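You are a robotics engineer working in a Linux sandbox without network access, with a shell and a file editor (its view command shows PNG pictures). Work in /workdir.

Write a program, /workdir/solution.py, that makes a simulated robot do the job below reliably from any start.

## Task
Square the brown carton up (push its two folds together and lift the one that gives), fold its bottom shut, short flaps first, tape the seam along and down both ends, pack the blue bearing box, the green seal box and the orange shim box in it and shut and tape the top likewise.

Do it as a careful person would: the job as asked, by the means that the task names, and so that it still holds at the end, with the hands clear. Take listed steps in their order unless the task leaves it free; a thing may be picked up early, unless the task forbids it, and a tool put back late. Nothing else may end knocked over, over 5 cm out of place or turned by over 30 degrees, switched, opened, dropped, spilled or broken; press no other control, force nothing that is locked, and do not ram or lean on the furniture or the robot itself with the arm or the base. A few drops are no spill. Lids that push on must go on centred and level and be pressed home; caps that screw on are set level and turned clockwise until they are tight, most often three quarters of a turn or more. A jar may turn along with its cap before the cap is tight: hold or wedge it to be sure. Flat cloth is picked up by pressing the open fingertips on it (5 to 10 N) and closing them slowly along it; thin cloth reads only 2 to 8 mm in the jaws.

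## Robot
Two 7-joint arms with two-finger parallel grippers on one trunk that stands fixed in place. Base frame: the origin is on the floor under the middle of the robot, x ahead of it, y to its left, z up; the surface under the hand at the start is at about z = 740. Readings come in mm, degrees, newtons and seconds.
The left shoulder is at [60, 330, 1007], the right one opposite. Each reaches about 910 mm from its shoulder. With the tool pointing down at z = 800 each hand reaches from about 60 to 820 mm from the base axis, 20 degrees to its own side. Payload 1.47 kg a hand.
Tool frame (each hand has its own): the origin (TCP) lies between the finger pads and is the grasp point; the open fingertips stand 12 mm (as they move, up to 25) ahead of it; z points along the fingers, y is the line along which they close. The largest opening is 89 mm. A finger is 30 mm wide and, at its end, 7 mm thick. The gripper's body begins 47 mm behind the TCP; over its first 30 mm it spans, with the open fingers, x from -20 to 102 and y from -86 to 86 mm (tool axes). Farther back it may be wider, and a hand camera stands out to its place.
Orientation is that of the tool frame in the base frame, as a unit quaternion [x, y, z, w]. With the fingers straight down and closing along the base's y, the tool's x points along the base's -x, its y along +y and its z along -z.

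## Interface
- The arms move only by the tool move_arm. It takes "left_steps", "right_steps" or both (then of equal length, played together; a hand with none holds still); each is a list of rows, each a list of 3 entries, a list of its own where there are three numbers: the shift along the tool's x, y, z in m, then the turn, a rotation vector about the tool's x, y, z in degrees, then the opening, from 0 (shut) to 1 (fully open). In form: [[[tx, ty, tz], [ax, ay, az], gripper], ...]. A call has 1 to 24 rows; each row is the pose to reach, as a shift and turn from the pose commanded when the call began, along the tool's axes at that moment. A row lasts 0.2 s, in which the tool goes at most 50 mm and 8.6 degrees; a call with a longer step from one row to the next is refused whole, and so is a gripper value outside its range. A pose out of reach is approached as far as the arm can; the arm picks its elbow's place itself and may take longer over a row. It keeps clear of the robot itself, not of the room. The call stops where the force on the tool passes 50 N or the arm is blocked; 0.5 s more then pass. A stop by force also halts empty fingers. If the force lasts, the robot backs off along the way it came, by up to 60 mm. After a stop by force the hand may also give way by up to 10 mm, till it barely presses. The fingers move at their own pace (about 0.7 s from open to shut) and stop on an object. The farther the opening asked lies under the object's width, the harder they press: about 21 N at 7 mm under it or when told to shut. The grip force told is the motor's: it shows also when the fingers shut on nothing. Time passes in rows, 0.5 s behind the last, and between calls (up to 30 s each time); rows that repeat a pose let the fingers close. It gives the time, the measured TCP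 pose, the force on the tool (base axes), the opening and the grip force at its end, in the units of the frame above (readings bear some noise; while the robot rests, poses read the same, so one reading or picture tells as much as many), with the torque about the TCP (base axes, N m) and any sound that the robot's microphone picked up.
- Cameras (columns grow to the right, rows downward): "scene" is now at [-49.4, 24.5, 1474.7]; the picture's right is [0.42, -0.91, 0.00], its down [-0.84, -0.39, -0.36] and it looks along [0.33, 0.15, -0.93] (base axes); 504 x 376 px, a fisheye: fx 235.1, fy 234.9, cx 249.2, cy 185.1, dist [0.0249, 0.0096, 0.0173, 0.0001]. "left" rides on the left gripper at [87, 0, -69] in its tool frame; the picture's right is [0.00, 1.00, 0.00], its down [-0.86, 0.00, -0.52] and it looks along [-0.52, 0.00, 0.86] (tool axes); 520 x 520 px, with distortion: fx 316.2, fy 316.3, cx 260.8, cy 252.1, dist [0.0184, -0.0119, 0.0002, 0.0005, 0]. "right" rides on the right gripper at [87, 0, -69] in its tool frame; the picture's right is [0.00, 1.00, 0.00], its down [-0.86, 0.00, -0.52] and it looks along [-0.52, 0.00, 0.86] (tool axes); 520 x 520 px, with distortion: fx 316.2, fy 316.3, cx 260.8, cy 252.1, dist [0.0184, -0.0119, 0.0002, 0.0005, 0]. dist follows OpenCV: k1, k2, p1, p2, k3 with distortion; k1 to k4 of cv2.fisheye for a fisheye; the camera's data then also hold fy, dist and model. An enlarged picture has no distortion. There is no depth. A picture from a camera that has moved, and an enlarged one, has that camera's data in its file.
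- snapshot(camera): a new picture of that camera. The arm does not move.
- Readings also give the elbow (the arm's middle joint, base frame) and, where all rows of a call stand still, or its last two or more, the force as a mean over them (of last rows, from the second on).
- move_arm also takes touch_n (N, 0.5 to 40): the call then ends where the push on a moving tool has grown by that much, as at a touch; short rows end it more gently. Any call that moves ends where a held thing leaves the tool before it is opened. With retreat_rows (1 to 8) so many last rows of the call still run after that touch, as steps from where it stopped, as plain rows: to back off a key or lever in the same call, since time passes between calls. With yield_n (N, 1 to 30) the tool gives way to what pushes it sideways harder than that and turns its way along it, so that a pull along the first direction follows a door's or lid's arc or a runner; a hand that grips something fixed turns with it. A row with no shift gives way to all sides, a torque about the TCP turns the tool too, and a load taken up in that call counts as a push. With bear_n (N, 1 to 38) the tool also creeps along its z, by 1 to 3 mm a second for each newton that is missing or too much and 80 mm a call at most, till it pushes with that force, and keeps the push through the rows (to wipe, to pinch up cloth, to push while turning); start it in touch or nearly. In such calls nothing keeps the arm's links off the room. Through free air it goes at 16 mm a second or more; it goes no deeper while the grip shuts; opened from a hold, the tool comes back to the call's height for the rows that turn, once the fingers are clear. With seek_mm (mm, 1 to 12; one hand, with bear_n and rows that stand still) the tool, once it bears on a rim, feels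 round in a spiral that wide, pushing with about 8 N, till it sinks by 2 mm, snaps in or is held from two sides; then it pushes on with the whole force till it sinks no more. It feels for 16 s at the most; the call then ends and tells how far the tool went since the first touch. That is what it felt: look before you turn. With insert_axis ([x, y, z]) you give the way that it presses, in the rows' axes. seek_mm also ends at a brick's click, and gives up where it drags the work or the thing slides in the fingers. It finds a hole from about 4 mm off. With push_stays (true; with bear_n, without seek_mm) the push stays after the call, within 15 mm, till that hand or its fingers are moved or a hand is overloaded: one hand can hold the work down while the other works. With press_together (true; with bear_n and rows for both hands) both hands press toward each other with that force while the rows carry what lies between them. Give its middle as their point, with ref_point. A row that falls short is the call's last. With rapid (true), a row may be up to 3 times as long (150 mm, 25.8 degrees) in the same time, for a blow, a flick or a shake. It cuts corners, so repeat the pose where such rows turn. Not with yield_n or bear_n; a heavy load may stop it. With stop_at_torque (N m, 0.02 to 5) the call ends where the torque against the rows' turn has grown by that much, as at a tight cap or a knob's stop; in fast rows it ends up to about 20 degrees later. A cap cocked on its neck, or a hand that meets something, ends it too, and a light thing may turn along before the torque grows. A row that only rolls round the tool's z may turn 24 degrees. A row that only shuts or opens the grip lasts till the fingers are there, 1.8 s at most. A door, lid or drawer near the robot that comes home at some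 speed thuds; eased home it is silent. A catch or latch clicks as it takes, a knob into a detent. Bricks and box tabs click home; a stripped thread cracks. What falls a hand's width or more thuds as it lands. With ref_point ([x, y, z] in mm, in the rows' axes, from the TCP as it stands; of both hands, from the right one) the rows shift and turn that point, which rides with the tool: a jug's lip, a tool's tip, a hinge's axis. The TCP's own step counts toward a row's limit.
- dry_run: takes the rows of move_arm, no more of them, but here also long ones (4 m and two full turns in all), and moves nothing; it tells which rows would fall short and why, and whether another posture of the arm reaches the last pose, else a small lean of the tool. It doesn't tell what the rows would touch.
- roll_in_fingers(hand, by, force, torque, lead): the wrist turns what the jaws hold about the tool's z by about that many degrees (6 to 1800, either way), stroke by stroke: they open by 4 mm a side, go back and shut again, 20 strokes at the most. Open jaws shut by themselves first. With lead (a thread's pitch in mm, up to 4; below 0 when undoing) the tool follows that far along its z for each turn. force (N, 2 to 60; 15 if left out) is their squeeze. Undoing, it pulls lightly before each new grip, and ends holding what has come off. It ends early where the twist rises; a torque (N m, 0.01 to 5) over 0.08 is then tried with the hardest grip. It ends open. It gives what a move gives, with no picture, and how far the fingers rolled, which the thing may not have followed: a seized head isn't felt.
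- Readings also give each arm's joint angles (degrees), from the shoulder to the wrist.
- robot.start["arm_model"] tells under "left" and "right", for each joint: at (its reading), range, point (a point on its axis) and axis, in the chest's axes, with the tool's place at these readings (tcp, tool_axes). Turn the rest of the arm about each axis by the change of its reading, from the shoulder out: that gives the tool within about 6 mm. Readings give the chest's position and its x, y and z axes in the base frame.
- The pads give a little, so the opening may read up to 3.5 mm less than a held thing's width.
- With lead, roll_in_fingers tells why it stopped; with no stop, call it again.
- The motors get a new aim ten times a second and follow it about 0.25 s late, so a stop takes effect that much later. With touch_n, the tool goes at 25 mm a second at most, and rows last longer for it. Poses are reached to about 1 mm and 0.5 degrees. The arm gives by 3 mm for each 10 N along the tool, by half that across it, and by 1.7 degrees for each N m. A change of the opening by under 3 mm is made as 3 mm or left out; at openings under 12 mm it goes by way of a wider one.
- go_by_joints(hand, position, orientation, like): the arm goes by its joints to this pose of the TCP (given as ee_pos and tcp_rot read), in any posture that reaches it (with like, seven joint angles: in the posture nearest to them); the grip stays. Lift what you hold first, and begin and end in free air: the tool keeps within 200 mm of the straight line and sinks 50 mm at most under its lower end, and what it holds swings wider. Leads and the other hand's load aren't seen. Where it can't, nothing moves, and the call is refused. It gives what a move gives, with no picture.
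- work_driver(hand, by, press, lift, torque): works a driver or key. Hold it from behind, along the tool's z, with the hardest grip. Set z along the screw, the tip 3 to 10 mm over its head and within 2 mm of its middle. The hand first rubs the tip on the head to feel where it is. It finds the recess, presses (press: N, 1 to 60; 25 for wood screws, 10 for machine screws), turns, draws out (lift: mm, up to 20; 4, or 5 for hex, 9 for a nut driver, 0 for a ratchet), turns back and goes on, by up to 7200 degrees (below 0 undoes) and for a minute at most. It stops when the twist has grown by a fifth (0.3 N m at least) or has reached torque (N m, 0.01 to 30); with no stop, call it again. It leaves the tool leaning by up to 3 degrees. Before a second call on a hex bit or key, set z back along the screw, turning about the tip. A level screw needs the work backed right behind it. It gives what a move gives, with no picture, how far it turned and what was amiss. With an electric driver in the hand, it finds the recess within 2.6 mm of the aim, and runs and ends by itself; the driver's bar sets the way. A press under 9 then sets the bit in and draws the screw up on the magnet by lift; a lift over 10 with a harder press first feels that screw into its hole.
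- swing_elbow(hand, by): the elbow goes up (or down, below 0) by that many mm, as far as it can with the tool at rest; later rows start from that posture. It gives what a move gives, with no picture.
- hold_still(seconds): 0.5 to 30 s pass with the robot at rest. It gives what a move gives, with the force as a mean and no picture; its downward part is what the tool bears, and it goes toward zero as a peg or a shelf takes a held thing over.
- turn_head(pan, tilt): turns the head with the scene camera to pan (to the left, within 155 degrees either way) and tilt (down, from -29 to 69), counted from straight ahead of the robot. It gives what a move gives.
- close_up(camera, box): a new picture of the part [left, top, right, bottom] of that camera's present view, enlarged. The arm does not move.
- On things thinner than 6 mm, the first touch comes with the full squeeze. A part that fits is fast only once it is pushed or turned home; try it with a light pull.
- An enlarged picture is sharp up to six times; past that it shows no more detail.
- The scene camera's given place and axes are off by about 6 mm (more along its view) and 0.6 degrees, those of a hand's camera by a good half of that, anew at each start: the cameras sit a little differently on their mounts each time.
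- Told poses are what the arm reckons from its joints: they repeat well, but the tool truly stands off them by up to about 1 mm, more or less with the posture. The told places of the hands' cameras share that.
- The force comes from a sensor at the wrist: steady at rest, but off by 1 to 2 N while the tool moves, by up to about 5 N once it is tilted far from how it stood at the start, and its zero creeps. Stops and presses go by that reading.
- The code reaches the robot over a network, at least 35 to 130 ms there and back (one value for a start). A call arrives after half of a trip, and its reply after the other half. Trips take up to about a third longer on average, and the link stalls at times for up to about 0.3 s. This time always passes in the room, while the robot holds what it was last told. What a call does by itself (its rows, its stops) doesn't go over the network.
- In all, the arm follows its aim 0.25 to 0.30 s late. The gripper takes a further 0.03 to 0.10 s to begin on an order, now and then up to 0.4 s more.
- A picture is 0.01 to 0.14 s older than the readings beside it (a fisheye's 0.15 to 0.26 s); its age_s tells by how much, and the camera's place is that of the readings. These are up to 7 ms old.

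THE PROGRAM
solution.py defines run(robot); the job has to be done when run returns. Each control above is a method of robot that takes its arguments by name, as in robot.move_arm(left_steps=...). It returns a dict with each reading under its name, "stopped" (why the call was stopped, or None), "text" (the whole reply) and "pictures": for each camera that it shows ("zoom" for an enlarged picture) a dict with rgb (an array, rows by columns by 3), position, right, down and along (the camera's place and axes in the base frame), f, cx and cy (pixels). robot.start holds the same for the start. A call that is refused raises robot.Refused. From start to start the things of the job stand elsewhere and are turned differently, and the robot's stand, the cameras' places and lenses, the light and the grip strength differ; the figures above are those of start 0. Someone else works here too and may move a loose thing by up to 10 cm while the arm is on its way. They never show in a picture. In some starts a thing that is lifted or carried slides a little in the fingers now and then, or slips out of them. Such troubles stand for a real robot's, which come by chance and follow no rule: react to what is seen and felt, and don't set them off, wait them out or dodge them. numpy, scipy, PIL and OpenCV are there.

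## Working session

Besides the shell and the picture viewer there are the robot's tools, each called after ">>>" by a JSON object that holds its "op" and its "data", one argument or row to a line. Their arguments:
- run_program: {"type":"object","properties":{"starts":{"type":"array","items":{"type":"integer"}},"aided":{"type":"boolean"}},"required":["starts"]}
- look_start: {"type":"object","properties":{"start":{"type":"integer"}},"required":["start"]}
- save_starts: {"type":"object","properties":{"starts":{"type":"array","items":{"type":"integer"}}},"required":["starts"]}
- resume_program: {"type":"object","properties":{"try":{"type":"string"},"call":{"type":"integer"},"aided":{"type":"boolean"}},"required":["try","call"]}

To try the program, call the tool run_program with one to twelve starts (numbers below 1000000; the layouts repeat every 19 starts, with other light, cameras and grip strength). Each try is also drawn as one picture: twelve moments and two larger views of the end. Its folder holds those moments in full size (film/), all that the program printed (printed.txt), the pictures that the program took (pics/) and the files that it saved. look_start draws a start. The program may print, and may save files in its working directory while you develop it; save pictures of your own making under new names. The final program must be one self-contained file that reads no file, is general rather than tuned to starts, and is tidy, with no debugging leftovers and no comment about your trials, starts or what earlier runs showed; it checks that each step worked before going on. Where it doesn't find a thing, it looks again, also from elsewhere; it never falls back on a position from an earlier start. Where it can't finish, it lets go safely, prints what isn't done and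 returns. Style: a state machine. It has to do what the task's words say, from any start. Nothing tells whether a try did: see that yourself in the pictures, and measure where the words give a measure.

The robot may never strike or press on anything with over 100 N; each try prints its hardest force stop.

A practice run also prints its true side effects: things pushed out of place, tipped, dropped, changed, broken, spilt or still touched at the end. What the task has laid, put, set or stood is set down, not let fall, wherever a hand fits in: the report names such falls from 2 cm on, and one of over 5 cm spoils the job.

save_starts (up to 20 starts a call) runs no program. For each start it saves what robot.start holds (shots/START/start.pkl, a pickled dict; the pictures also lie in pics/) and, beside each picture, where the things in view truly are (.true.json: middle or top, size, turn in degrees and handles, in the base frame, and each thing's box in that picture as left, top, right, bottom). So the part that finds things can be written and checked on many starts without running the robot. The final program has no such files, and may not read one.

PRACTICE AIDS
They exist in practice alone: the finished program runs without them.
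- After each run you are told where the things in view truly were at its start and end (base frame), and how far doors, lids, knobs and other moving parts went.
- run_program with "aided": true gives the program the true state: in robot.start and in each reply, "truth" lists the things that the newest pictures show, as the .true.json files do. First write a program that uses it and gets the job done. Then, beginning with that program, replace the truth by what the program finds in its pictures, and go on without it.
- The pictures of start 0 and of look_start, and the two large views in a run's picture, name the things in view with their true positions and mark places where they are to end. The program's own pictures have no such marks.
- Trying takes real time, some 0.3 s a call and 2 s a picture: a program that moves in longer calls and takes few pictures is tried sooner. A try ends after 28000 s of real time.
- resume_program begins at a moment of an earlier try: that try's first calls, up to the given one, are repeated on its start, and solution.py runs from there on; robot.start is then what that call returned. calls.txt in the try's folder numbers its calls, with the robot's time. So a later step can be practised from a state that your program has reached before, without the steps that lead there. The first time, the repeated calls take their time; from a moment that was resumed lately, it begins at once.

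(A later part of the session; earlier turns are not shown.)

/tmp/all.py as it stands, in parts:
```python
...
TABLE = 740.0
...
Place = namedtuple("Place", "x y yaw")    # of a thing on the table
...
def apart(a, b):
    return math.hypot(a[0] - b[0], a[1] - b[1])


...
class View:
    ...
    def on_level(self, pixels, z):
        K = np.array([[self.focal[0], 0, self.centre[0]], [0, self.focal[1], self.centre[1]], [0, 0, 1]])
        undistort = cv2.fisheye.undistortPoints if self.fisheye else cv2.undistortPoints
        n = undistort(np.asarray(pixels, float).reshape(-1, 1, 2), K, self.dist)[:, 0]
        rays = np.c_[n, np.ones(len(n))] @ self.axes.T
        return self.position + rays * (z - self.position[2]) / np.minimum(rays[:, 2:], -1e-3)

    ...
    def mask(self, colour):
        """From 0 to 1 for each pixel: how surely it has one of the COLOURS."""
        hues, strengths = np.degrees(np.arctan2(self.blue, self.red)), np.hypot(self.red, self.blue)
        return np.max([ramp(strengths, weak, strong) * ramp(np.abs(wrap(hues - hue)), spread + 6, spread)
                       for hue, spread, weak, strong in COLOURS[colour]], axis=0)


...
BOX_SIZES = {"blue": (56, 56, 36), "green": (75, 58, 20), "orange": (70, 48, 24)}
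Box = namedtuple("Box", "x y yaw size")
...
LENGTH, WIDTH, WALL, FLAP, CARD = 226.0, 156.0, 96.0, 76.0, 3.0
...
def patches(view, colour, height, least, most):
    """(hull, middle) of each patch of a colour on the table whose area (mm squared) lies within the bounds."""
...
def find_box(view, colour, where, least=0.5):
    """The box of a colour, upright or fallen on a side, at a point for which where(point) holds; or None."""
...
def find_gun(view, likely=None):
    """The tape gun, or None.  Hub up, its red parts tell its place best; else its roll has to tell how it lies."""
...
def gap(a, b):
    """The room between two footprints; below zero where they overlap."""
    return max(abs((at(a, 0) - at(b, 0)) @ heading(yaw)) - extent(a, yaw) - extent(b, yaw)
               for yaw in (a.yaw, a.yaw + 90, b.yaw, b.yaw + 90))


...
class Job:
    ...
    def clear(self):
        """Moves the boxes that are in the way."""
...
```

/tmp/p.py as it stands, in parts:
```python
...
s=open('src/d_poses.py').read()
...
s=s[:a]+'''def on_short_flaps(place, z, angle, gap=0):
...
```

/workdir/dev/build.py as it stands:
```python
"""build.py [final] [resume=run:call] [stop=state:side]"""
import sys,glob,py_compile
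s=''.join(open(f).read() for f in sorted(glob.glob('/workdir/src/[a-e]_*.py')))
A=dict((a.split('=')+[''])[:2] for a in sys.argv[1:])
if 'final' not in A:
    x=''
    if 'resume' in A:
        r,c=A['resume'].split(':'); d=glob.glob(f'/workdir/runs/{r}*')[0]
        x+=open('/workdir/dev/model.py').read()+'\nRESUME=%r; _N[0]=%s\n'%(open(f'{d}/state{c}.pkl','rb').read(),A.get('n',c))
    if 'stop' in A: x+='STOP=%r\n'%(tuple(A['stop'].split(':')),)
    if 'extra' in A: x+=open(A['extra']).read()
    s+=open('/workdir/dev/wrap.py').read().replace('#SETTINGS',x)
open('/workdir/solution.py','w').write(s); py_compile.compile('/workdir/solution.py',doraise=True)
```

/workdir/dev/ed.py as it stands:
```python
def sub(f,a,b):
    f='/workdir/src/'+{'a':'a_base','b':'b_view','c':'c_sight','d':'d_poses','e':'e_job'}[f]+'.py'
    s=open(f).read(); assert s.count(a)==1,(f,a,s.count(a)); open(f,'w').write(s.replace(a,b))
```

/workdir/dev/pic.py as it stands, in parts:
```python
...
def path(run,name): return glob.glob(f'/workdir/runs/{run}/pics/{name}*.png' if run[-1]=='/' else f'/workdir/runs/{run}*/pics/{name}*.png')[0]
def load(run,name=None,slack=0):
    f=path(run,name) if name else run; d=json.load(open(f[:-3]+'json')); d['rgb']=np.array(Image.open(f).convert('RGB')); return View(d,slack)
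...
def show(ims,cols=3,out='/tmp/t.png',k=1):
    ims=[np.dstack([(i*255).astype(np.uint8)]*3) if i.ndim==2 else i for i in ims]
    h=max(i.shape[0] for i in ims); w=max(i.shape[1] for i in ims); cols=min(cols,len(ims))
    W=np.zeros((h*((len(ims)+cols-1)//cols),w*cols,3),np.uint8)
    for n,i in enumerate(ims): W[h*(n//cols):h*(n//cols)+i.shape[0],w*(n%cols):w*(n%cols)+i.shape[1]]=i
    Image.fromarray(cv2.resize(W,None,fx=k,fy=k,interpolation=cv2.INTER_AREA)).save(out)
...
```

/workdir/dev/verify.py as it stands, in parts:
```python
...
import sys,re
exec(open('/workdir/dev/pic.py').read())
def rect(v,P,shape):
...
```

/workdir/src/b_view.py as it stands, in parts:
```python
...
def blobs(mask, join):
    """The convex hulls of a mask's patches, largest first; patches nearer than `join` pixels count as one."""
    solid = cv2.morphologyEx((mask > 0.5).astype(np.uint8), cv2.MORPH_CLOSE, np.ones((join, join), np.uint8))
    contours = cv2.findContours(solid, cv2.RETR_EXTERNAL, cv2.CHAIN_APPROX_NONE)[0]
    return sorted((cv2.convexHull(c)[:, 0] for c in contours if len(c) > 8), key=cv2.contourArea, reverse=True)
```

```bash
cd /workdir; for d in runs/059_*; do echo $d $(tail -1 $d/printed.txt | cut -c1-90); grep -A2 INJECT $d/log.txt | grep " mo l" | awk 'NR%1==0' | cut -c1-60 | head -4; done 2>/dev/null | head -60
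```

```text
runs/059_start57 Done: the carton is packed and taped.
277     mo l(579,240,937) F(0,0,-2) w48 q(8,12,2,106,0,61,10
278     mo l(579,240,938) F(0,0,-1) w40 q(8,12,2,106,0,61,10
297     mo l(476,-77,828) F(0,0,-1) w48 q(38,30,7,100,-5,50,
298     mo l(476,-77,828) F(0,0,-1) w40 q(38,30,7,100,-5,50,
runs/059_start59 Done: the carton is packed and taped.
238     mo l(509,-40,945) F(0,0,-3) w56 q(18,24,26,91,-11,67
239     mo l(509,-40,945) F(0,0,0) w48 q(18,24,26,91,-11,67,
273     mo l(482,13,961) F(0,0,-1) w57 q(23,11,15,105,-3,64,
274     mo l(482,14,961) F(0,0,0) w50 q(23,11,15,105,-3,64,-
runs/059_start61 Not done: the job stopped at 'pack' on the carton's top; packed: nothing.
runs/059_start62 Done: the carton is packed and taped.
253     mo l(509,-40,884) F(0,0,-3) w56 q(31,26,11,96,-6,58,
254     mo l(509,-40,884) F(0,0,0) w48 q(31,26,11,96,-6,58,-
287     mo l(577,239,880) F(0,-1,0) w57 q(10,16,0,112,0,53,1
288     mo l(578,239,880) F(0,-1,0) w50 q(10,16,0,112,0,53,1
runs/059_start64 Done: the carton is packed and taped.
226     mo l(508,-43,847) F(0,0,-3) w56 q(21,31,22,98,-14,54
227     mo l(508,-43,847) F(0,0,0) w48 q(21,31,22,98,-14,54,
260     mo l(648,247,908) F(0,0,-1) w57 q(10,27,-3,91,2,62,8
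261     mo l(648,247,908) F(0,0,0) w50 q(10,27,-3,91,2,62,88
runs/059_start66 Done: the carton is packed and taped.
222     mo l(383,238,835) F(1,0,-4) w56 q(6,-12,10,154,3,38,
223     mo l(383,238,835) F(1,0,-1) w48 q(6,-12,10,154,3,38,
278     mo l(477,-77,891) F(1,0,-1) w48 q(41,26,4,95,-2,59,9
279     mo l(477,-77,891) F(1,0,0) w40 q(41,26,4,95,-2,59,92
runs/059_start68 Done: the carton is packed and taped.
284     mo l(633,95,966) F(0,0,0) w49 q(18,30,5,76,-3,74,-10
285     mo l(633,95,966) F(0,0,0) w48 q(18,30,5,76,-3,74,-10
304     mo l(507,-39,851) F(0,0,-3) w56 q(20,30,23,99,-14,54
305     mo l(507,-39,851) F(0,0,0) w48 q(20,30,23,99,-14,54,
runs/059_start70 Not done: the job stopped at 'fold_long' on the carton's top; packed: blue, green, orange.
258     mo l(509,-48,843) F(0,0,-3) w56 q(19,32,25,97,-16,54
259     mo l(510,-48,842) F(0,0,0) w48 q(19,33,25,97,-16,54,
310     mo l(508,32,965) F(0,0,0) w48 q(22,14,13,100,-4,66,6
311     mo l(508,32,965) F(0,0,0) w40 q(22,14,13,101,-3,66,6
runs/059_start72 Done: the carton is packed and taped.
223     mo l(607,199,964) F(0,0,-3) w56 q(11,18,3,95,-1,67,-
224     mo l(606,199,965) F(0,0,0) w48 q(11,18,3,95,-1,68,-1
241     mo l(543,71,965) F(0,1,-3) w56 q(16,15,14,98,-4,67,-
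242     mo l(542,71,965) F(0,0,0) w48 q(16,15,14,99,-4,66,-4
runs/059_start73 Done: the carton is packed and taped.
216     mo l(508,-42,861) F(0,0,-3) w56 q(30,28,11,98,-6,55,
217     mo l(508,-42,861) F(0,0,0) w48 q(30,28,11,98,-6,55,-
251     mo l(672,302,936) F(0,0,-1) w57 q(6,30,-4,82,3,69,39
252     mo l(672,302,937) F(0,0,0) w50 q(6,30,-4,82,3,69,39)
```

```bash
cd /workdir; for r in 066_start202 066_start206 066_start207; do ls runs/$r/pics | grep -i "zoom.*png" | tr '\n' ' '; echo; done; sed -n 1,40p dev/pic.py
```

```text
006_zoom.png 007_zoom.png 008_zoom.png 009_zoom.png 010_zoom.png 011_zoom.png 439_zoom.png 
006_zoom.png 007_zoom.png 008_zoom.png 009_zoom.png 010_zoom.png 011_zoom.png 146_zoom.png 158_zoom.png 251_zoom.png 264_zoom.png 425_zoom.png 426_zoom.png 427_zoom.png 428_zoom.png 
006_zoom.png 007_zoom.png 008_zoom.png 009_zoom.png 010_zoom.png 011_zoom.png 218_zoom.png 231_zoom.png 409_zoom.png 419_zoom.png 435_zoom.png 
import sys,json,glob,pickle; sys.path.insert(0,'/workdir/dev')
from PIL import Image
_s=''.join(open(f).read() for f in sorted(glob.glob('/workdir/src/[a-e]_*.py'))); open('/tmp/all.py','w').write(_s); exec(compile(_s,'/tmp/all.py','exec'))
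def path(run,name): return glob.glob(f'/workdir/runs/{run}/pics/{name}*.png' if run[-1]=='/' else f'/workdir/runs/{run}*/pics/{name}*.png')[0]
def load(run,name=None,slack=0):
    f=path(run,name) if name else run; d=json.load(open(f[:-3]+'json')); d['rgb']=np.array(Image.open(f).convert('RGB')); return View(d,slack)
def draw(view,solids,pose,im=None,col=(0,255,0)):
    im=view.rgb.copy() if im is None else im
    pts,_=outline(view,solids,np.array(pose,float))
    if len(pts):
        for p in view.project(posed(pts,pose)): cv2.circle(im,tuple(int(round(x)) for x in p),1,col,-1)
    return im
def show(ims,cols=3,out='/tmp/t.png',k=1):
    ims=[np.dstack([(i*255).astype(np.uint8)]*3) if i.ndim==2 else i for i in ims]
    h=max(i.shape[0] for i in ims); w=max(i.shape[1] for i in ims); cols=min(cols,len(ims))
    W=np.zeros((h*((len(ims)+cols-1)//cols),w*cols,3),np.uint8)
    for n,i in enumerate(ims): W[h*(n//cols):h*(n//cols)+i.shape[0],w*(n%cols):w*(n%cols)+i.shape[1]]=i
    Image.fromarray(cv2.resize(W,None,fx=k,fy=k,interpolation=cv2.INTER_AREA)).save(out)
CAM=np.column_stack([[0,1,0],[-0.857,0,-0.515],[-0.515,0,0.857]])
def hand(run,name,slack=0):
    v=load(run,name,slack); d=f'/workdir/runs/{run}' if run[-1]=='/' else glob.glob(f'/workdir/runs/{run}*')[0]
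    f=max(glob.glob(d+'/state*.pkl'),key=lambda f:int(f.split('state')[-1][:-4])); m=pickle.load(open(f,'rb'))[2]
    R=v.axes@CAM.T; h=name.split('_')[1]
    if h in m: v.position=v.position+R@(m[h]-[87,0,-69])
    return v
```

```bash
cd /workdir; cat > /tmp/v.py <<'E'
exec(open('/workdir/dev/pic.py').read())
ims=[]
for r,n in (('066_start202','439_zoom'),('066_start206','251_zoom'),('066_start207','218_zoom'),('066_start206','146_zoom'),('066_start207','409_zoom'),('066_start206','425_zoom')):
    im=cv2.resize(load(r,n).rgb,(340,340),interpolation=cv2.INTER_AREA); cv2.putText(im,r[-3:]+' '+n,(2,14),0,.5,(0,255,255),1); ims.append(im)
show(ims,3)
E
python3 /tmp/v.py
```

```text
(no output)
```

View /tmp/t.png

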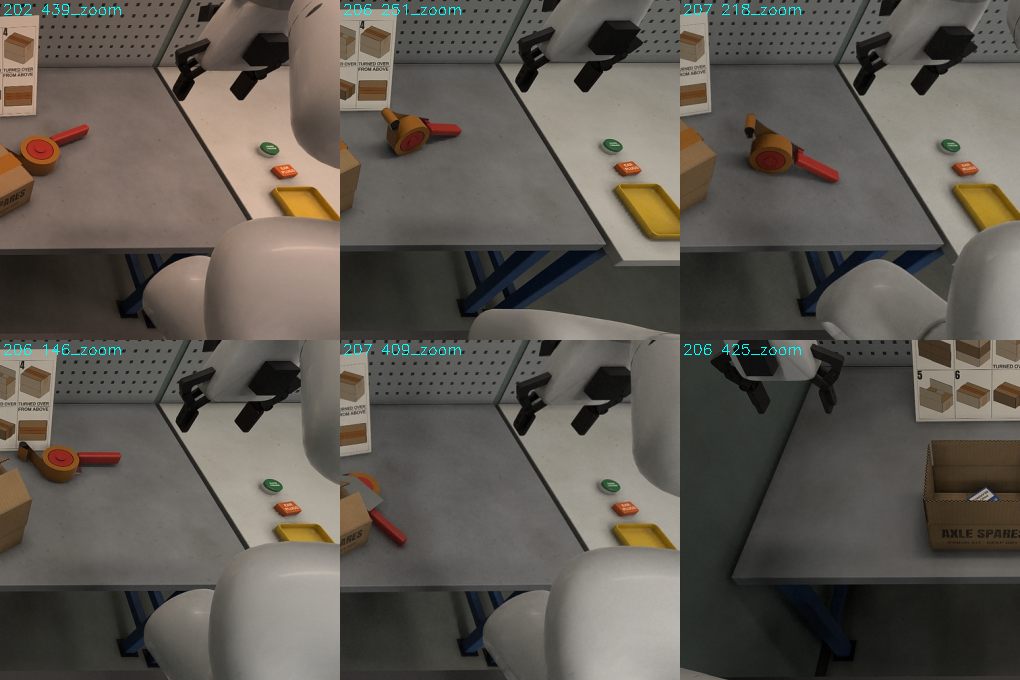

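```bash
cd /workdir; ls runs/066_start206/pics | grep png | awk -F_ '$1>=385 && $1<=470' | tr '\n' ' '; cat > /tmp/v.py <<'E'
exec(open('/workdir/dev/pic.py').read())
import os
ims=[]
for f in sorted(glob.glob('/workdir/runs/066_start206/pics/*.png')):
    n=int(os.path.basename(f)[:3])
    if 410<=n<=452:
        im=cv2.resize(load(f).rgb,(240,240),interpolation=cv2.INTER_AREA); cv2.putText(im,os.path.basename(f)[:-4],(2,14),0,.5,(0,255,255),1); ims.append(im)
show(ims,5)
E
python3 /tmp/v.py
```

```text
385_left.png 389_left.png 398_left.png 401_left.png 402_right.png 405_left.png 408_left.png 419_left.png 420_right.png 423_left.png 425_zoom.png 426_zoom.png 427_zoom.png 428_zoom.png 430_left.png 433_left.png 436_right.png 439_right.png 443_left.png 444_right.png 453_left.png 454_right.png 464_left.png 465_right.png 
```

View /tmp/t.png

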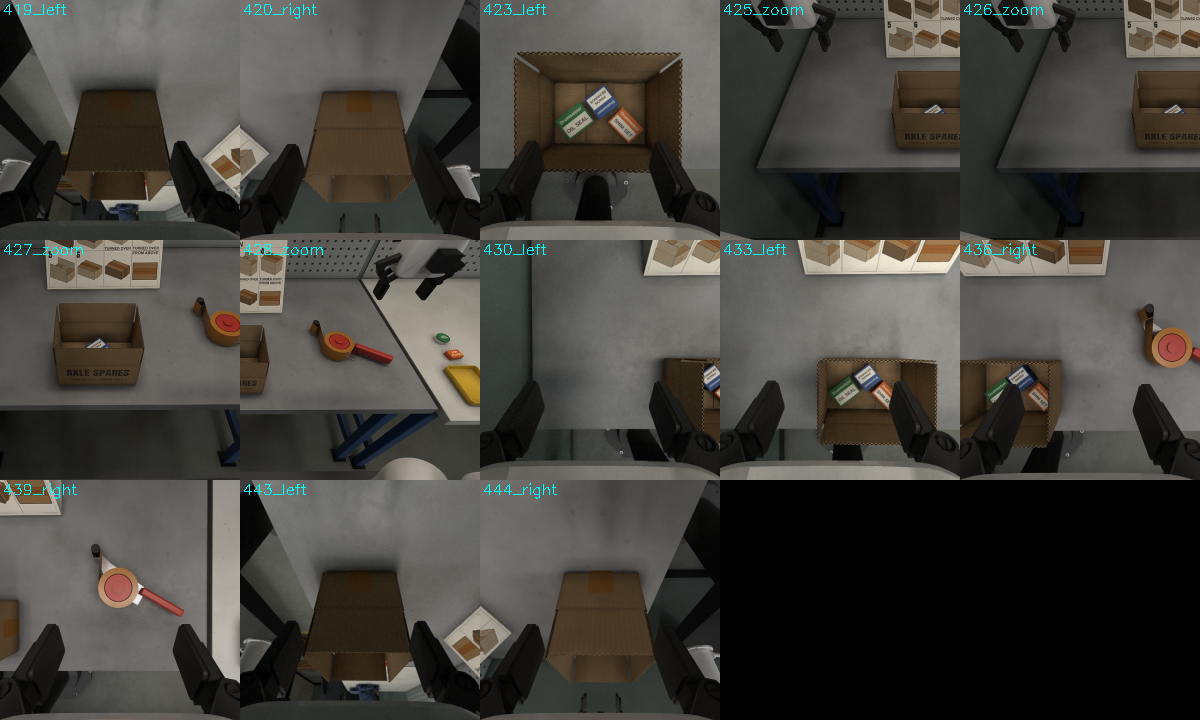

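```bash
cd /workdir; python3 - <<'E'
import json,glob,os
L=[l.split() for l in open('runs/066_start206/calls.txt')]
idx=[i for i,l in enumerate(L) if l[-1]=='close_up']
print([L[i][0] for i in idx])
k=idx[-4]
print(' '.join('%s:%s%.1f'%(L[j][0],L[j][-1][:2],float(L[j][1])-float(L[j-1][1])) for j in range(k-62,k+1)))
E
cat runs/066_start206/printed.txt
```

```text
['5', '6', '7', '8', '9', '10', '120', '130', '214', '226', '378', '379', '380', '381']
316:go2.7 317:mo3.2 318:sn0.0 319:sn0.1 320:mo1.6 321:mo3.4 322:sn0.0 323:go3.5 324:mo1.5 325:sn0.1 326:mo1.8 327:mo2.3 328:mo1.6 329:mo2.7 330:mo1.4 331:mo2.2 332:mo3.9 333:sn0.1 334:sn0.0 335:mo1.5 336:mo3.6 337:sn0.0 338:go3.5 339:mo1.4 340:sn0.0 341:mo1.4 342:mo2.2 343:mo1.4 344:sn0.0 345:mo1.7 346:mo2.3 347:mo1.6 348:mo2.6 349:mo1.5 350:mo1.6 351:mo1.3 352:sn0.1 353:mo1.4 354:mo3.2 355:sn0.0 356:sn0.1 357:mo1.5 358:mo3.4 359:sn0.0 360:go2.3 361:mo1.4 362:sn0.1 363:mo1.5 364:mo2.3 365:mo1.8 366:mo4.4 367:mo5.0 368:mo5.0 369:mo1.6 370:mo2.8 371:mo3.2 372:sn0.0 373:sn0.1 374:mo1.5 375:mo3.3 376:sn0.2 377:go2.3 378:cl0.1
lift_gun: what the right hand held has slipped out
lay_gun_down: what the right hand held has slipped out
pack: what the left hand held has slipped out
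Done: the carton is packed and taped.
```

```bash
cd /workdir; cat > /tmp/v.py <<'E'
exec(open('/workdir/dev/pic.py').read())
import os
for d in sorted(glob.glob('/workdir/runs/06[36]_*')):
    num=lambda h:sorted(int(p.split('/')[-1].split('_')[0]) for p in glob.glob(d+f'/pics/*_{h}.png'))
    rs=set(num('right')); pos=lambda n,h:np.array(json.load(open(d+'/pics/%03d_%s.json'%(n,h)))['position'])
    over=[n for n in num('left') if n+1 not in rs and abs(pos(n,'left')[1]+30)<50 and 990<pos(n,'left')[2]<1120 and n>200]
    v=load(d+'/pics/%03d_left.png'%over[-1],None,2)
    c=Place(*v.on_level(np.array([v.centre]),TABLE)[0,:2],-90); floor=Box(c.x-5,-30,-90,(LENGTH,WIDTH))
    out=[]
    for col in BOX_SIZES:
        b=find_box(v,col,lambda p:gap(Box(*p,0,(0,0)),floor)<-15,least=0.25)
        out.append(b and '%s(%d,%d,%d)%s'%(col[0],b.x,b.y,b.yaw,'' if b.size==BOX_SIZES[col] else b.size))
    print(d[-3:],over[-1],len(over),*out,'zooms',[n for n in num('zoom') if n>over[-1]][:5])
E
python3 /tmp/v.py
```

```text
190 326 4 b(514,-32,39) g(467,27,130) o(461,-93,46) zooms []
191 301 4 b(509,-29,38) g(468,32,128) o(447,-92,137)(48, 24, 70) zooms []
192 331 4 b(518,-46,38) g(475,14,129) o(460,-97,38) zooms []
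193 341 6 b(516,-32,40) g(474,30,128) o(450,-99,142)(48, 24, 70) zooms [423, 476]
194 295 4 b(510,-37,39) g(462,25,130) o(452,-92,40) zooms []
195 329 4 b(516,-30,36) g(468,29,129) o(449,-97,131)(48, 24, 70) zooms []
196 311 4 b(518,-26,38) g(473,34,129) o(463,-88,45) zooms []
197 311 4 b(517,-36,39) g(471,26,129) o(448,-96,131)(48, 24, 70) zooms []
198 417 4 b(524,-21,129)(56, 36, 56) g(468,33,130) o(447,-96,138)(48, 24, 70) zooms []
199 457 4 b(516,-37,37) g(468,32,127) o(448,-95,136)(48, 24, 70) zooms []
200 319 4 b(517,-35,38) g(470,25,128) o(463,-87,42) zooms []
201 313 4 b(517,-32,39) g(467,29,129) o(461,-94,45) zooms []
202 333 5 b(519,-37,38) g(472,20,128) o(458,-99,43) zooms [439]
203 344 4 b(517,-27,39) g(467,34,130) o(448,-94,142)(48, 24, 70) zooms [402, 416]
204 314 4 b(517,-37,38) g(472,25,128) o(468,-97,48) zooms [375]
205 323 4 b(503,-31,38) g(454,31,129) o(432,-97,136)(48, 24, 70) zooms []
206 423 6 b(517,-35,38) g(474,27,127) o(436,-126,8) zooms [425, 426, 427, 428]
207 349 4 b(514,-34,38) g(467,29,128) o(463,-92,45) zooms [409, 419, 435]
208 436 8 b(518,-25,39) g(469,37,131) o(463,-74,43) zooms [496, 509]
209 327 4 b(513,-34,36) g(467,24,128) o(457,-85,39) zooms []
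```

```bash
cd /workdir; cat > /tmp/packed.py <<'E'
exec(open('/workdir/dev/pic.py').read())
def packed_views(pat):
    for d in sorted(glob.glob(f'/workdir/runs/{pat}_*')):
        num=lambda h:sorted(int(p.split('/')[-1].split('_')[0]) for p in glob.glob(d+f'/pics/*_{h}.png'))
        rs=set(num('right')); pos=lambda n,h:np.array(json.load(open(d+'/pics/%03d_%s.json'%(n,h)))['position'])
        over=[n for n in num('left') if n+1 not in rs and abs(pos(n,'left')[1]+30)<50 and 1040<pos(n,'left')[2]<1120 and n>200]
        if over and 'Done' in open(d+'/printed.txt').read(): yield d,[d+'/pics/%03d_left.png'%n for n in over]
E
cat > /tmp/v.py <<'E'
exec(open('/tmp/packed.py').read())
ims=[]
for d,fs in packed_views('06[36]'):
    v=load(fs[-1],None,2); m=v.mask('orange'); s=np.s_[190:350,230:390]
    a=np.clip(v.rgb[s]*1.4,0,255).astype(np.uint8); b=np.dstack([(m[s]*255).astype(np.uint8)]*3)
    cv2.putText(b,d[-3:],(2,14),0,.5,(0,255,255),1); ims.append(cv2.resize(np.hstack([a,b]),None,fx=.75,fy=.75,interpolation=cv2.INTER_AREA))
show(ims,5)
E
python3 /tmp/v.py
```

```text
(no output)
```

View /tmp/t.png

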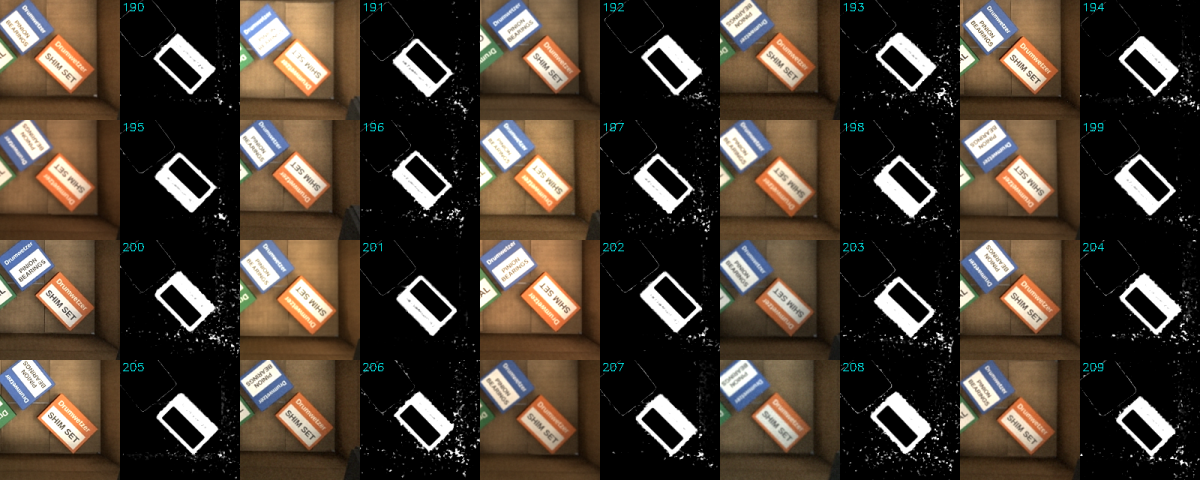

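```bash
cd /workdir; cat > /tmp/v.py <<'E'
exec(open('/tmp/packed.py').read())
old=blobs
def new(mask, join):
    _, labels, stats, _ = cv2.connectedComponentsWithStats((mask > 0.5).astype(np.uint8))
    solid = ((labels > 0) & (stats[labels, cv2.CC_STAT_AREA] > K*join ** 2)).astype(np.uint8)
    solid = cv2.morphologyEx(solid, cv2.MORPH_CLOSE, np.ones((join, join), np.uint8))
    contours = cv2.findContours(solid, cv2.RETR_EXTERNAL, cv2.CHAIN_APPROX_NONE)[0]
    return sorted((cv2.convexHull(c)[:, 0] for c in contours), key=cv2.contourArea, reverse=True)
R={}
for pat in ('04[0-9]','05[0-3]','06[36]'):
  for d,fs in packed_views(pat):
    v=load(fs[-1],None,2)
    c=Place(*v.on_level(np.array([v.centre]),TABLE)[0,:2],-90); floor=Box(c.x-5,-30,-90,(LENGTH,WIDTH)); w=lambda p:gap(Box(*p,0,(0,0)),floor)<-15
    for name,f,K in (('old',old,0),('1',new,1),('2',new,2),('4',new,4)):
        blobs=f
        ps=[cv2.contourArea(v.on_level(h,TABLE+12)[:,:2].astype(np.float32))/70/48 for h,m in patches(v,'orange',12,.3*70*48,30*70*48) if w(m)]
        R.setdefault(name,[]).append(max(ps,default=0))
for k,a in R.items(): print(k,len(a),np.sort(a)[[0,1,2,len(a)//2]].round(2),np.sort(a)[-12:].round(2))
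E
python3 /tmp/v.py
```

```text
old 43 [0.   1.2  1.2  1.38] [1.54 1.55 1.6  1.65 1.67 1.68 1.75 1.89 1.92 2.18 2.42 2.93]
1 43 [0.   1.18 1.2  1.27] [1.31 1.31 1.31 1.31 1.33 1.33 1.33 1.35 1.36 1.4  1.41 1.42]
2 43 [0.   1.18 1.2  1.27] [1.3  1.31 1.31 1.31 1.31 1.33 1.33 1.33 1.35 1.36 1.4  1.41]
4 43 [0.   1.18 1.2  1.27] [1.3  1.31 1.31 1.31 1.31 1.33 1.33 1.33 1.35 1.36 1.4  1.41]
```

```bash
cd /workdir; cat > /tmp/e.py <<'E'
exec(open('dev/ed.py').read())
sub('b','''    """The convex hulls of a mask's patches, largest first; patches nearer than `join` pixels count as one."""
    solid = cv2.morphologyEx((mask > 0.5).astype(np.uint8), cv2.MORPH_CLOSE, np.ones((join, join), np.uint8))
    contours = cv2.findContours(solid, cv2.RETR_EXTERNAL, cv2.CHAIN_APPROX_NONE)[0]
    return sorted((cv2.convexHull(c)[:, 0] for c in contours if len(c) > 8), key=cv2.contourArea, reverse=True)
''','''    """The convex hulls of a mask's patches, largest first.

    Specks smaller than `join` pixels are left out, and patches nearer than that count as one.
    """
    _, labels, stats, _ = cv2.connectedComponentsWithStats((mask > 0.5).astype(np.uint8))
    solid = ((labels > 0) & (stats[labels, cv2.CC_STAT_AREA] > join ** 2)).astype(np.uint8)
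    solid = cv2.morphologyEx(solid, cv2.MORPH_CLOSE, np.ones((join, join), np.uint8))
    contours = cv2.findContours(solid, cv2.RETR_EXTERNAL, cv2.CHAIN_APPROX_NONE)[0]
    return sorted((cv2.convexHull(c)[:, 0] for c in contours), key=cv2.contourArea, reverse=True)
''')
E
python3 /tmp/e.py
cat > /tmp/v.py <<'E'
exec(open('/tmp/packed.py').read())
import os
new=blobs
def old(mask, join):
    solid = cv2.morphologyEx((mask > 0.5).astype(np.uint8), cv2.MORPH_CLOSE, np.ones((join, join), np.uint8))
    contours = cv2.findContours(solid, cv2.RETR_EXTERNAL, cv2.CHAIN_APPROX_NONE)[0]
    return sorted((cv2.convexHull(c)[:, 0] for c in contours if len(c) > 8), key=cv2.contourArea, reverse=True)
def P(v,col,h,lo,hi):
    global blobs
    o=[]
    for blobs in (old,new): o.append([(m,cv2.contourArea(hu)) for hu,m in patches(v,col,h,lo,hi)])
    return o
n=0;bad=Counter()
for d in sorted(glob.glob('/workdir/runs/06[36]_*')):
    for f in sorted(glob.glob(d+'/pics/*_zoom.png')):
        v=load(f,None,5); n+=1
        for col,h,lo,hi in [(c,s[2]/2,.3*s[0]*s[1],3.5*s[0]*s[1]) for c,s in BOX_SIZES.items()]+[('red',53,600,12000),('brown',5,.5*370*248,2*370*248)]:
            a,b=P(v,col,h,lo,hi)
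            for m,ar in a:
                e=min([(apart(m,x),y/ar) for x,y in b],default=(999,0))
                bad[col,'all']+=1
                if e[0]>2 or abs(e[1]-1)>.06:
                    bad[col]+=1
                    if col!='brown' : print(d[-3:],os.path.basename(f)[:3],col,m.round(),int(ar),np.round(e,2))
print(n,bad)
E
python3 /tmp/v.py | tail -50
```

```text
203 006 orange [ 475. -383.] 2158 [0.77 0.9 ]
203 006 orange [ 592. -438.] 332 [5.45 0.81]
203 007 orange [ 477. -385.] 3356 [1.52 0.92]
203 008 orange [ 483. -367.] 2202 [11.46  0.64]
203 402 orange [ 623. -357.] 2038 [2.76 0.93]
203 416 orange [ 577. -334.] 1967 [4.1  0.86]
203 416 orange [ 616. -429.] 1545 [3.92 0.92]
203 416 orange [ 536. -423.] 360 [77.08  3.95]
204 006 orange [ 686. -542.] 278 [5.78 0.79]
204 009 orange [861. -92.] 266 [555.3    7.86]
205 006 orange [ 479. -374.] 679 [13.87  0.46]
205 006 orange [ 714. -287.] 399 [0.36 0.94]
205 006 orange [ 600. -454.] 236 [86.34  6.13]
205 006 orange [ 740. -180.] 192 [109.43   1.95]
205 007 orange [ 484. -371.] 805 [3.55 0.88]
205 007 orange [ 739. -183.] 257 [105.41   2.25]
205 008 orange [ 481. -375.] 1146 [3.98 0.7 ]
205 008 orange [ 739. -183.] 273 [103.82   2.26]
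206 007 orange [ 596. -366.] 730 [2.73 0.91]
206 007 orange [ 564. -421.] 602 [64.58  1.11]
206 007 orange [ 728. -395.] 288 [2.41 0.87]
206 008 orange [ 591. -376.] 1340 [2.66 0.86]
206 158 orange [ 683. -332.] 1085 [23.35  0.4 ]
206 251 orange [ 682. -323.] 934 [2.79 0.9 ]
206 251 orange [ 718. -264.] 306 [66.74  2.75]
206 427 orange [ 683. -396.] 888 [5.1  0.83]
206 428 orange [ 680. -394.] 385 [4.84 0.63]
207 006 orange [ 731. -482.] 1554 [13.65  0.79]
207 006 orange [ 640. -475.] 656 [14.47  0.67]
207 006 orange [ 668. -405.] 334 [74.34  1.31]
207 007 orange [ 787. -506.] 465 [83.16  3.11]
207 007 orange [ 672. -404.] 439 [76.58  1.41]
207 008 orange [ 680. -403.] 306 [1.39 0.92]
207 218 orange [ 604. -353.] 1441 [4.92 0.84]
207 218 orange [ 664. -420.] 298 [85.58  4.07]
207 231 orange [ 664. -571.] 1175 [3.61 0.93]
207 231 orange [ 585. -555.] 755 [12.9  0.7]
207 231 orange [ 714. -633.] 215 [82.03  5.08]
207 409 orange [ 686. -182.] 338 [4.66 0.78]
207 419 orange [ 668. -323.] 503 [5.59 0.73]
207 435 orange [ 621. -470.] 1477 [8.15 0.82]
207 435 orange [ 648. -391.] 888 [10.65  0.62]
207 435 orange [ 560. -489.] 276 [3.31 0.85]
208 006 orange [ 590. -491.] 264 [72.17  4.06]
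208 007 orange [ 667. -491.] 1615 [4.86 0.9 ]
208 007 orange [ 693. -460.] 1322 [41.72  1.1 ]
208 007 orange [ 581. -478.] 338 [82.29  4.29]
208 008 orange [ 635. -420.] 307 [550.17   4.32]
208 509 orange [ 655. -572.] 1734 [7.42 0.88]
150 Counter({('orange', 'all'): 332, ('blue', 'all'): 181, ('red', 'all'): 138, 'orange': 125, ('brown', 'all'): 105, ('green', 'all'): 101})
```

```bash
cd /workdir; cat > /tmp/v.py <<'E'
exec(open('/tmp/packed.py').read())
import os
new=blobs
def old(mask, join):
    solid = cv2.morphologyEx((mask > 0.5).astype(np.uint8), cv2.MORPH_CLOSE, np.ones((join, join), np.uint8))
    contours = cv2.findContours(solid, cv2.RETR_EXTERNAL, cv2.CHAIN_APPROX_NONE)[0]
    return sorted((cv2.convexHull(c)[:, 0] for c in contours if len(c) > 8), key=cv2.contourArea, reverse=True)
def both(f):
    global blobs
    o=[]
    for blobs in (old,new): o.append(f())
    return o
def same(a,b): return (a is None)==(b is None) and (a is None or apart(a,b)<2.5 and a[3]==b[3])
fmt=lambda b:b and (round(b.x),round(b.y),round(b.yaw),tuple(b[3]))
cnt=Counter()
for d in sorted(glob.glob('/workdir/runs/06[36]_*'))[int(sys.argv[1])::2]:
    for f in sorted(glob.glob(d+'/pics/*.png')):
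        j=json.load(open(f[:-3]+'json')); kind=f.split('_')[-1][:-4]; p=np.array(j['position'])
        if kind=='zoom' or kind=='left' and p[1]>60 and p[2]<1010 and j['along'][2]<-.75 and abs(j['right'][2])<.3:
            v=load(f,None,5 if kind=='zoom' else 0)
            for col in BOX_SIZES:
                h=BOX_SIZES[col]; A=both(lambda:[(m.round(1).tolist(),len(hu)) for hu,m in patches(v,col,h[2]/2,.3*h[0]*h[1],3.5*h[0]*h[1]) if m[1]>-230])
                cnt[kind,col]+=bool(A[0])
                if A[0]!=A[1]:
                    a,b=both(lambda:find_box(v,col,lambda q:q[1]>-230))
                    if not same(a,b): print(d[-3:],os.path.basename(f)[:-4],col,fmt(a),fmt(b))
        if kind=='right' and p[1]<-330:
            v=load(f); A=both(lambda:[m for hu,m in patches(v,'red',53,600,12000)][:3]); cnt['gun']+=1
            if len(A[0])!=len(A[1]) or any(apart(x,y)>3 for x,y in zip(*A)):
                a,b=both(lambda:find_gun(load(f)))
                if not same(a,b): print(d[-3:],os.path.basename(f)[:-4],'gun',fmt(a),fmt(b))
print(cnt)
E
(python3 /tmp/v.py 0 > /tmp/o0 2>&1 &  sleep 1; python3 /tmp/v.py 1 > /tmp/o1 2>&1; wait); tail -n 20 /tmp/o0 /tmp/o1
```

```text
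==> /tmp/o0 <==
190 376_right gun (627, -450, 60, (-90, 20.5, -85)) (502, -628, -121, (180, 0, -128))
194 347_right gun (518, -622, -118, (180, 0, -128)) (505, -640, -120, (180, 0, -128))
Counter({'gun': 284, ('zoom', 'orange'): 53, ('left', 'orange'): 53, ('zoom', 'green'): 50, ('zoom', 'blue'): 48, ('left', 'green'): 37, ('left', 'blue'): 29})

==> /tmp/o1 <==
193 391_right gun (512, -612, -119, (180, 0, -128)) (507, -620, -120, (180, 0, -128))
193 439_right gun (512, -609, -119, (180, 0, -128)) (500, -628, -120, (180, 0, -128))
193 492_right gun None (506, -618, -120, (180, 0, -128))
195 167_right gun (513, -629, -124, (-90, 20.5, -85)) (523, -627, -121, (90, 7, -70))
195 378_right gun (508, -619, -119, (180, 0, -128)) (493, -639, -121, (180, 0, -128))
197 360_right gun (516, -618, -120, (180, 0, -128)) (523, -638, -121, (90, 7, -70))
199 293_right gun (493, -640, -121, (180, 0, -128)) (525, -656, -121, (0, 0, -42))
199 506_right gun (499, -628, -120, (180, 0, -128)) (524, -654, -121, (0, 0, -42))
201 361_right gun (509, -621, -120, (180, 0, -128)) (530, -653, -121, (0, 0, -42))
205 151_right gun (519, -617, -118, (180, 0, -128)) (502, -639, -121, (180, 0, -128))
205 369_right gun (517, -620, -119, (180, 0, -128)) (498, -643, -122, (180, 0, -128))
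209 165_right gun (506, -624, -121, (180, 0, -128)) (527, -657, -121, (0, 0, -42))
Counter({'gun': 281, ('zoom', 'orange'): 57, ('zoom', 'blue'): 51, ('zoom', 'green'): 51, ('left', 'orange'): 44, ('left', 'green'): 43, ('left', 'blue'): 32})
```

```bash
cd /workdir; cat > /tmp/v.py <<'E'
exec(open('/tmp/packed.py').read())
_b=best_fit; Q=[]
def best_fit(*a):
    r=_b(*a); Q.append(r[1]); return r
rows=[]
for pat in ('04[0-9]','05[0-3]','06[36]'):
  for d,fs in packed_views(pat):
    v=load(fs[-1],None,2)
    c=Place(*v.on_level(np.array([v.centre]),TABLE)[0,:2],-90); floor=Box(c.x-5,-30,-90,(LENGTH,WIDTH)); w=lambda p:gap(Box(*p,0,(0,0)),floor)<-15
    B=[];q=[]
    for col in BOX_SIZES:
        Q.clear(); B.append(find_box(v,col,w,least=.25)); q.append(max(Q,default=0))
    if None in B: print(d,[b is None for b in B]); continue
    rows.append([B[2].x-B[0].x,B[2].y-B[0].y,*q,sum(b.size!=BOX_SIZES[c] for b,c in zip(B,BOX_SIZES))])
r=np.array(rows); print(len(r),r.min(0).round(2),np.median(r,0).round(2),r.max(0).round(2),r[:,-1].sum())
E
python3 /tmp/v.py
```

```text
/workdir/runs/053_start51 [False, False, True]
42 [-77.04 -75.59   0.58   0.56   0.48   0.  ] [-56.76 -58.66   0.79   0.82   0.56   0.  ] [ -9.03 -44.98   0.9    0.9    0.61   2.  ] 14.0
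```

```bash
cd /workdir; cat runs/053_start51/printed.txt | cut -c1-150; cat > /tmp/v.py <<'E'
exec(open('/tmp/packed.py').read())
for d,fs in packed_views('053'):
    if d.endswith('51'):
        print([f[-12:] for f in fs]); v=load(fs[-1]); show([v.rgb,v.mask('orange')],2,k=.6)
E
python3 /tmp/v.py; grep -n "find orange" runs/053_start51/log.txt | tail -4
```

```text
Done: the carton is packed and taped.
['276_left.png', '297_left.png', '316_left.png']
59:58   find orange (560,320,0) (70, 48, 24) (559,320,752,0,0)
247:237   find orange (412,52,65) (70, 48, 24) (559,320,752,0,0)
268:256   find orange None  (559,320,752,0,0)
288:274   find orange (409,50,91) (70, 48, 24) (559,320,752,0,0)
```

View /tmp/t.png

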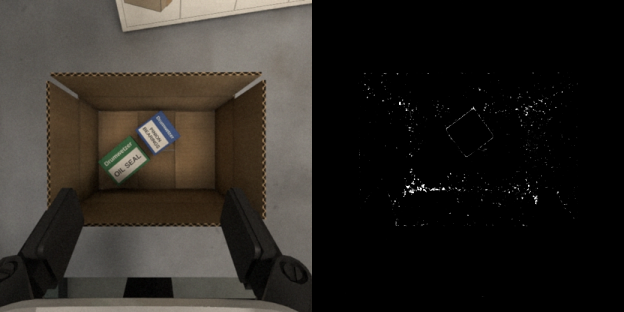

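```bash
cd /workdir; python3 dev/build.py final; rm -rf /tmp/src_067; cp -r src /tmp/src_067; cp solution.py /tmp/solution_067.py; awk 'length>120' solution.py | wc -l; diff /tmp/solution_066.py solution.py
```

```text
0
530,531c530,536
<     """The convex hulls of a mask's patches, largest first; patches nearer than `join` pixels count as one."""
<     solid = cv2.morphologyEx((mask > 0.5).astype(np.uint8), cv2.MORPH_CLOSE, np.ones((join, join), np.uint8))
---
>     """The convex hulls of a mask's patches, largest first.
> 
>     Specks smaller than `join` pixels are left out, and patches nearer than that count as one.
>     """
>     _, labels, stats, _ = cv2.connectedComponentsWithStats((mask > 0.5).astype(np.uint8))
>     solid = ((labels > 0) & (stats[labels, cv2.CC_STAT_AREA] > join ** 2)).astype(np.uint8)
>     solid = cv2.morphologyEx(solid, cv2.MORPH_CLOSE, np.ones((join, join), np.uint8))
533c538
<     return sorted((cv2.convexHull(c)[:, 0] for c in contours if len(c) > 8), key=cv2.contourArea, reverse=True)
---
>     return sorted((cv2.convexHull(c)[:, 0] for c in contours), key=cv2.contourArea, reverse=True)
```

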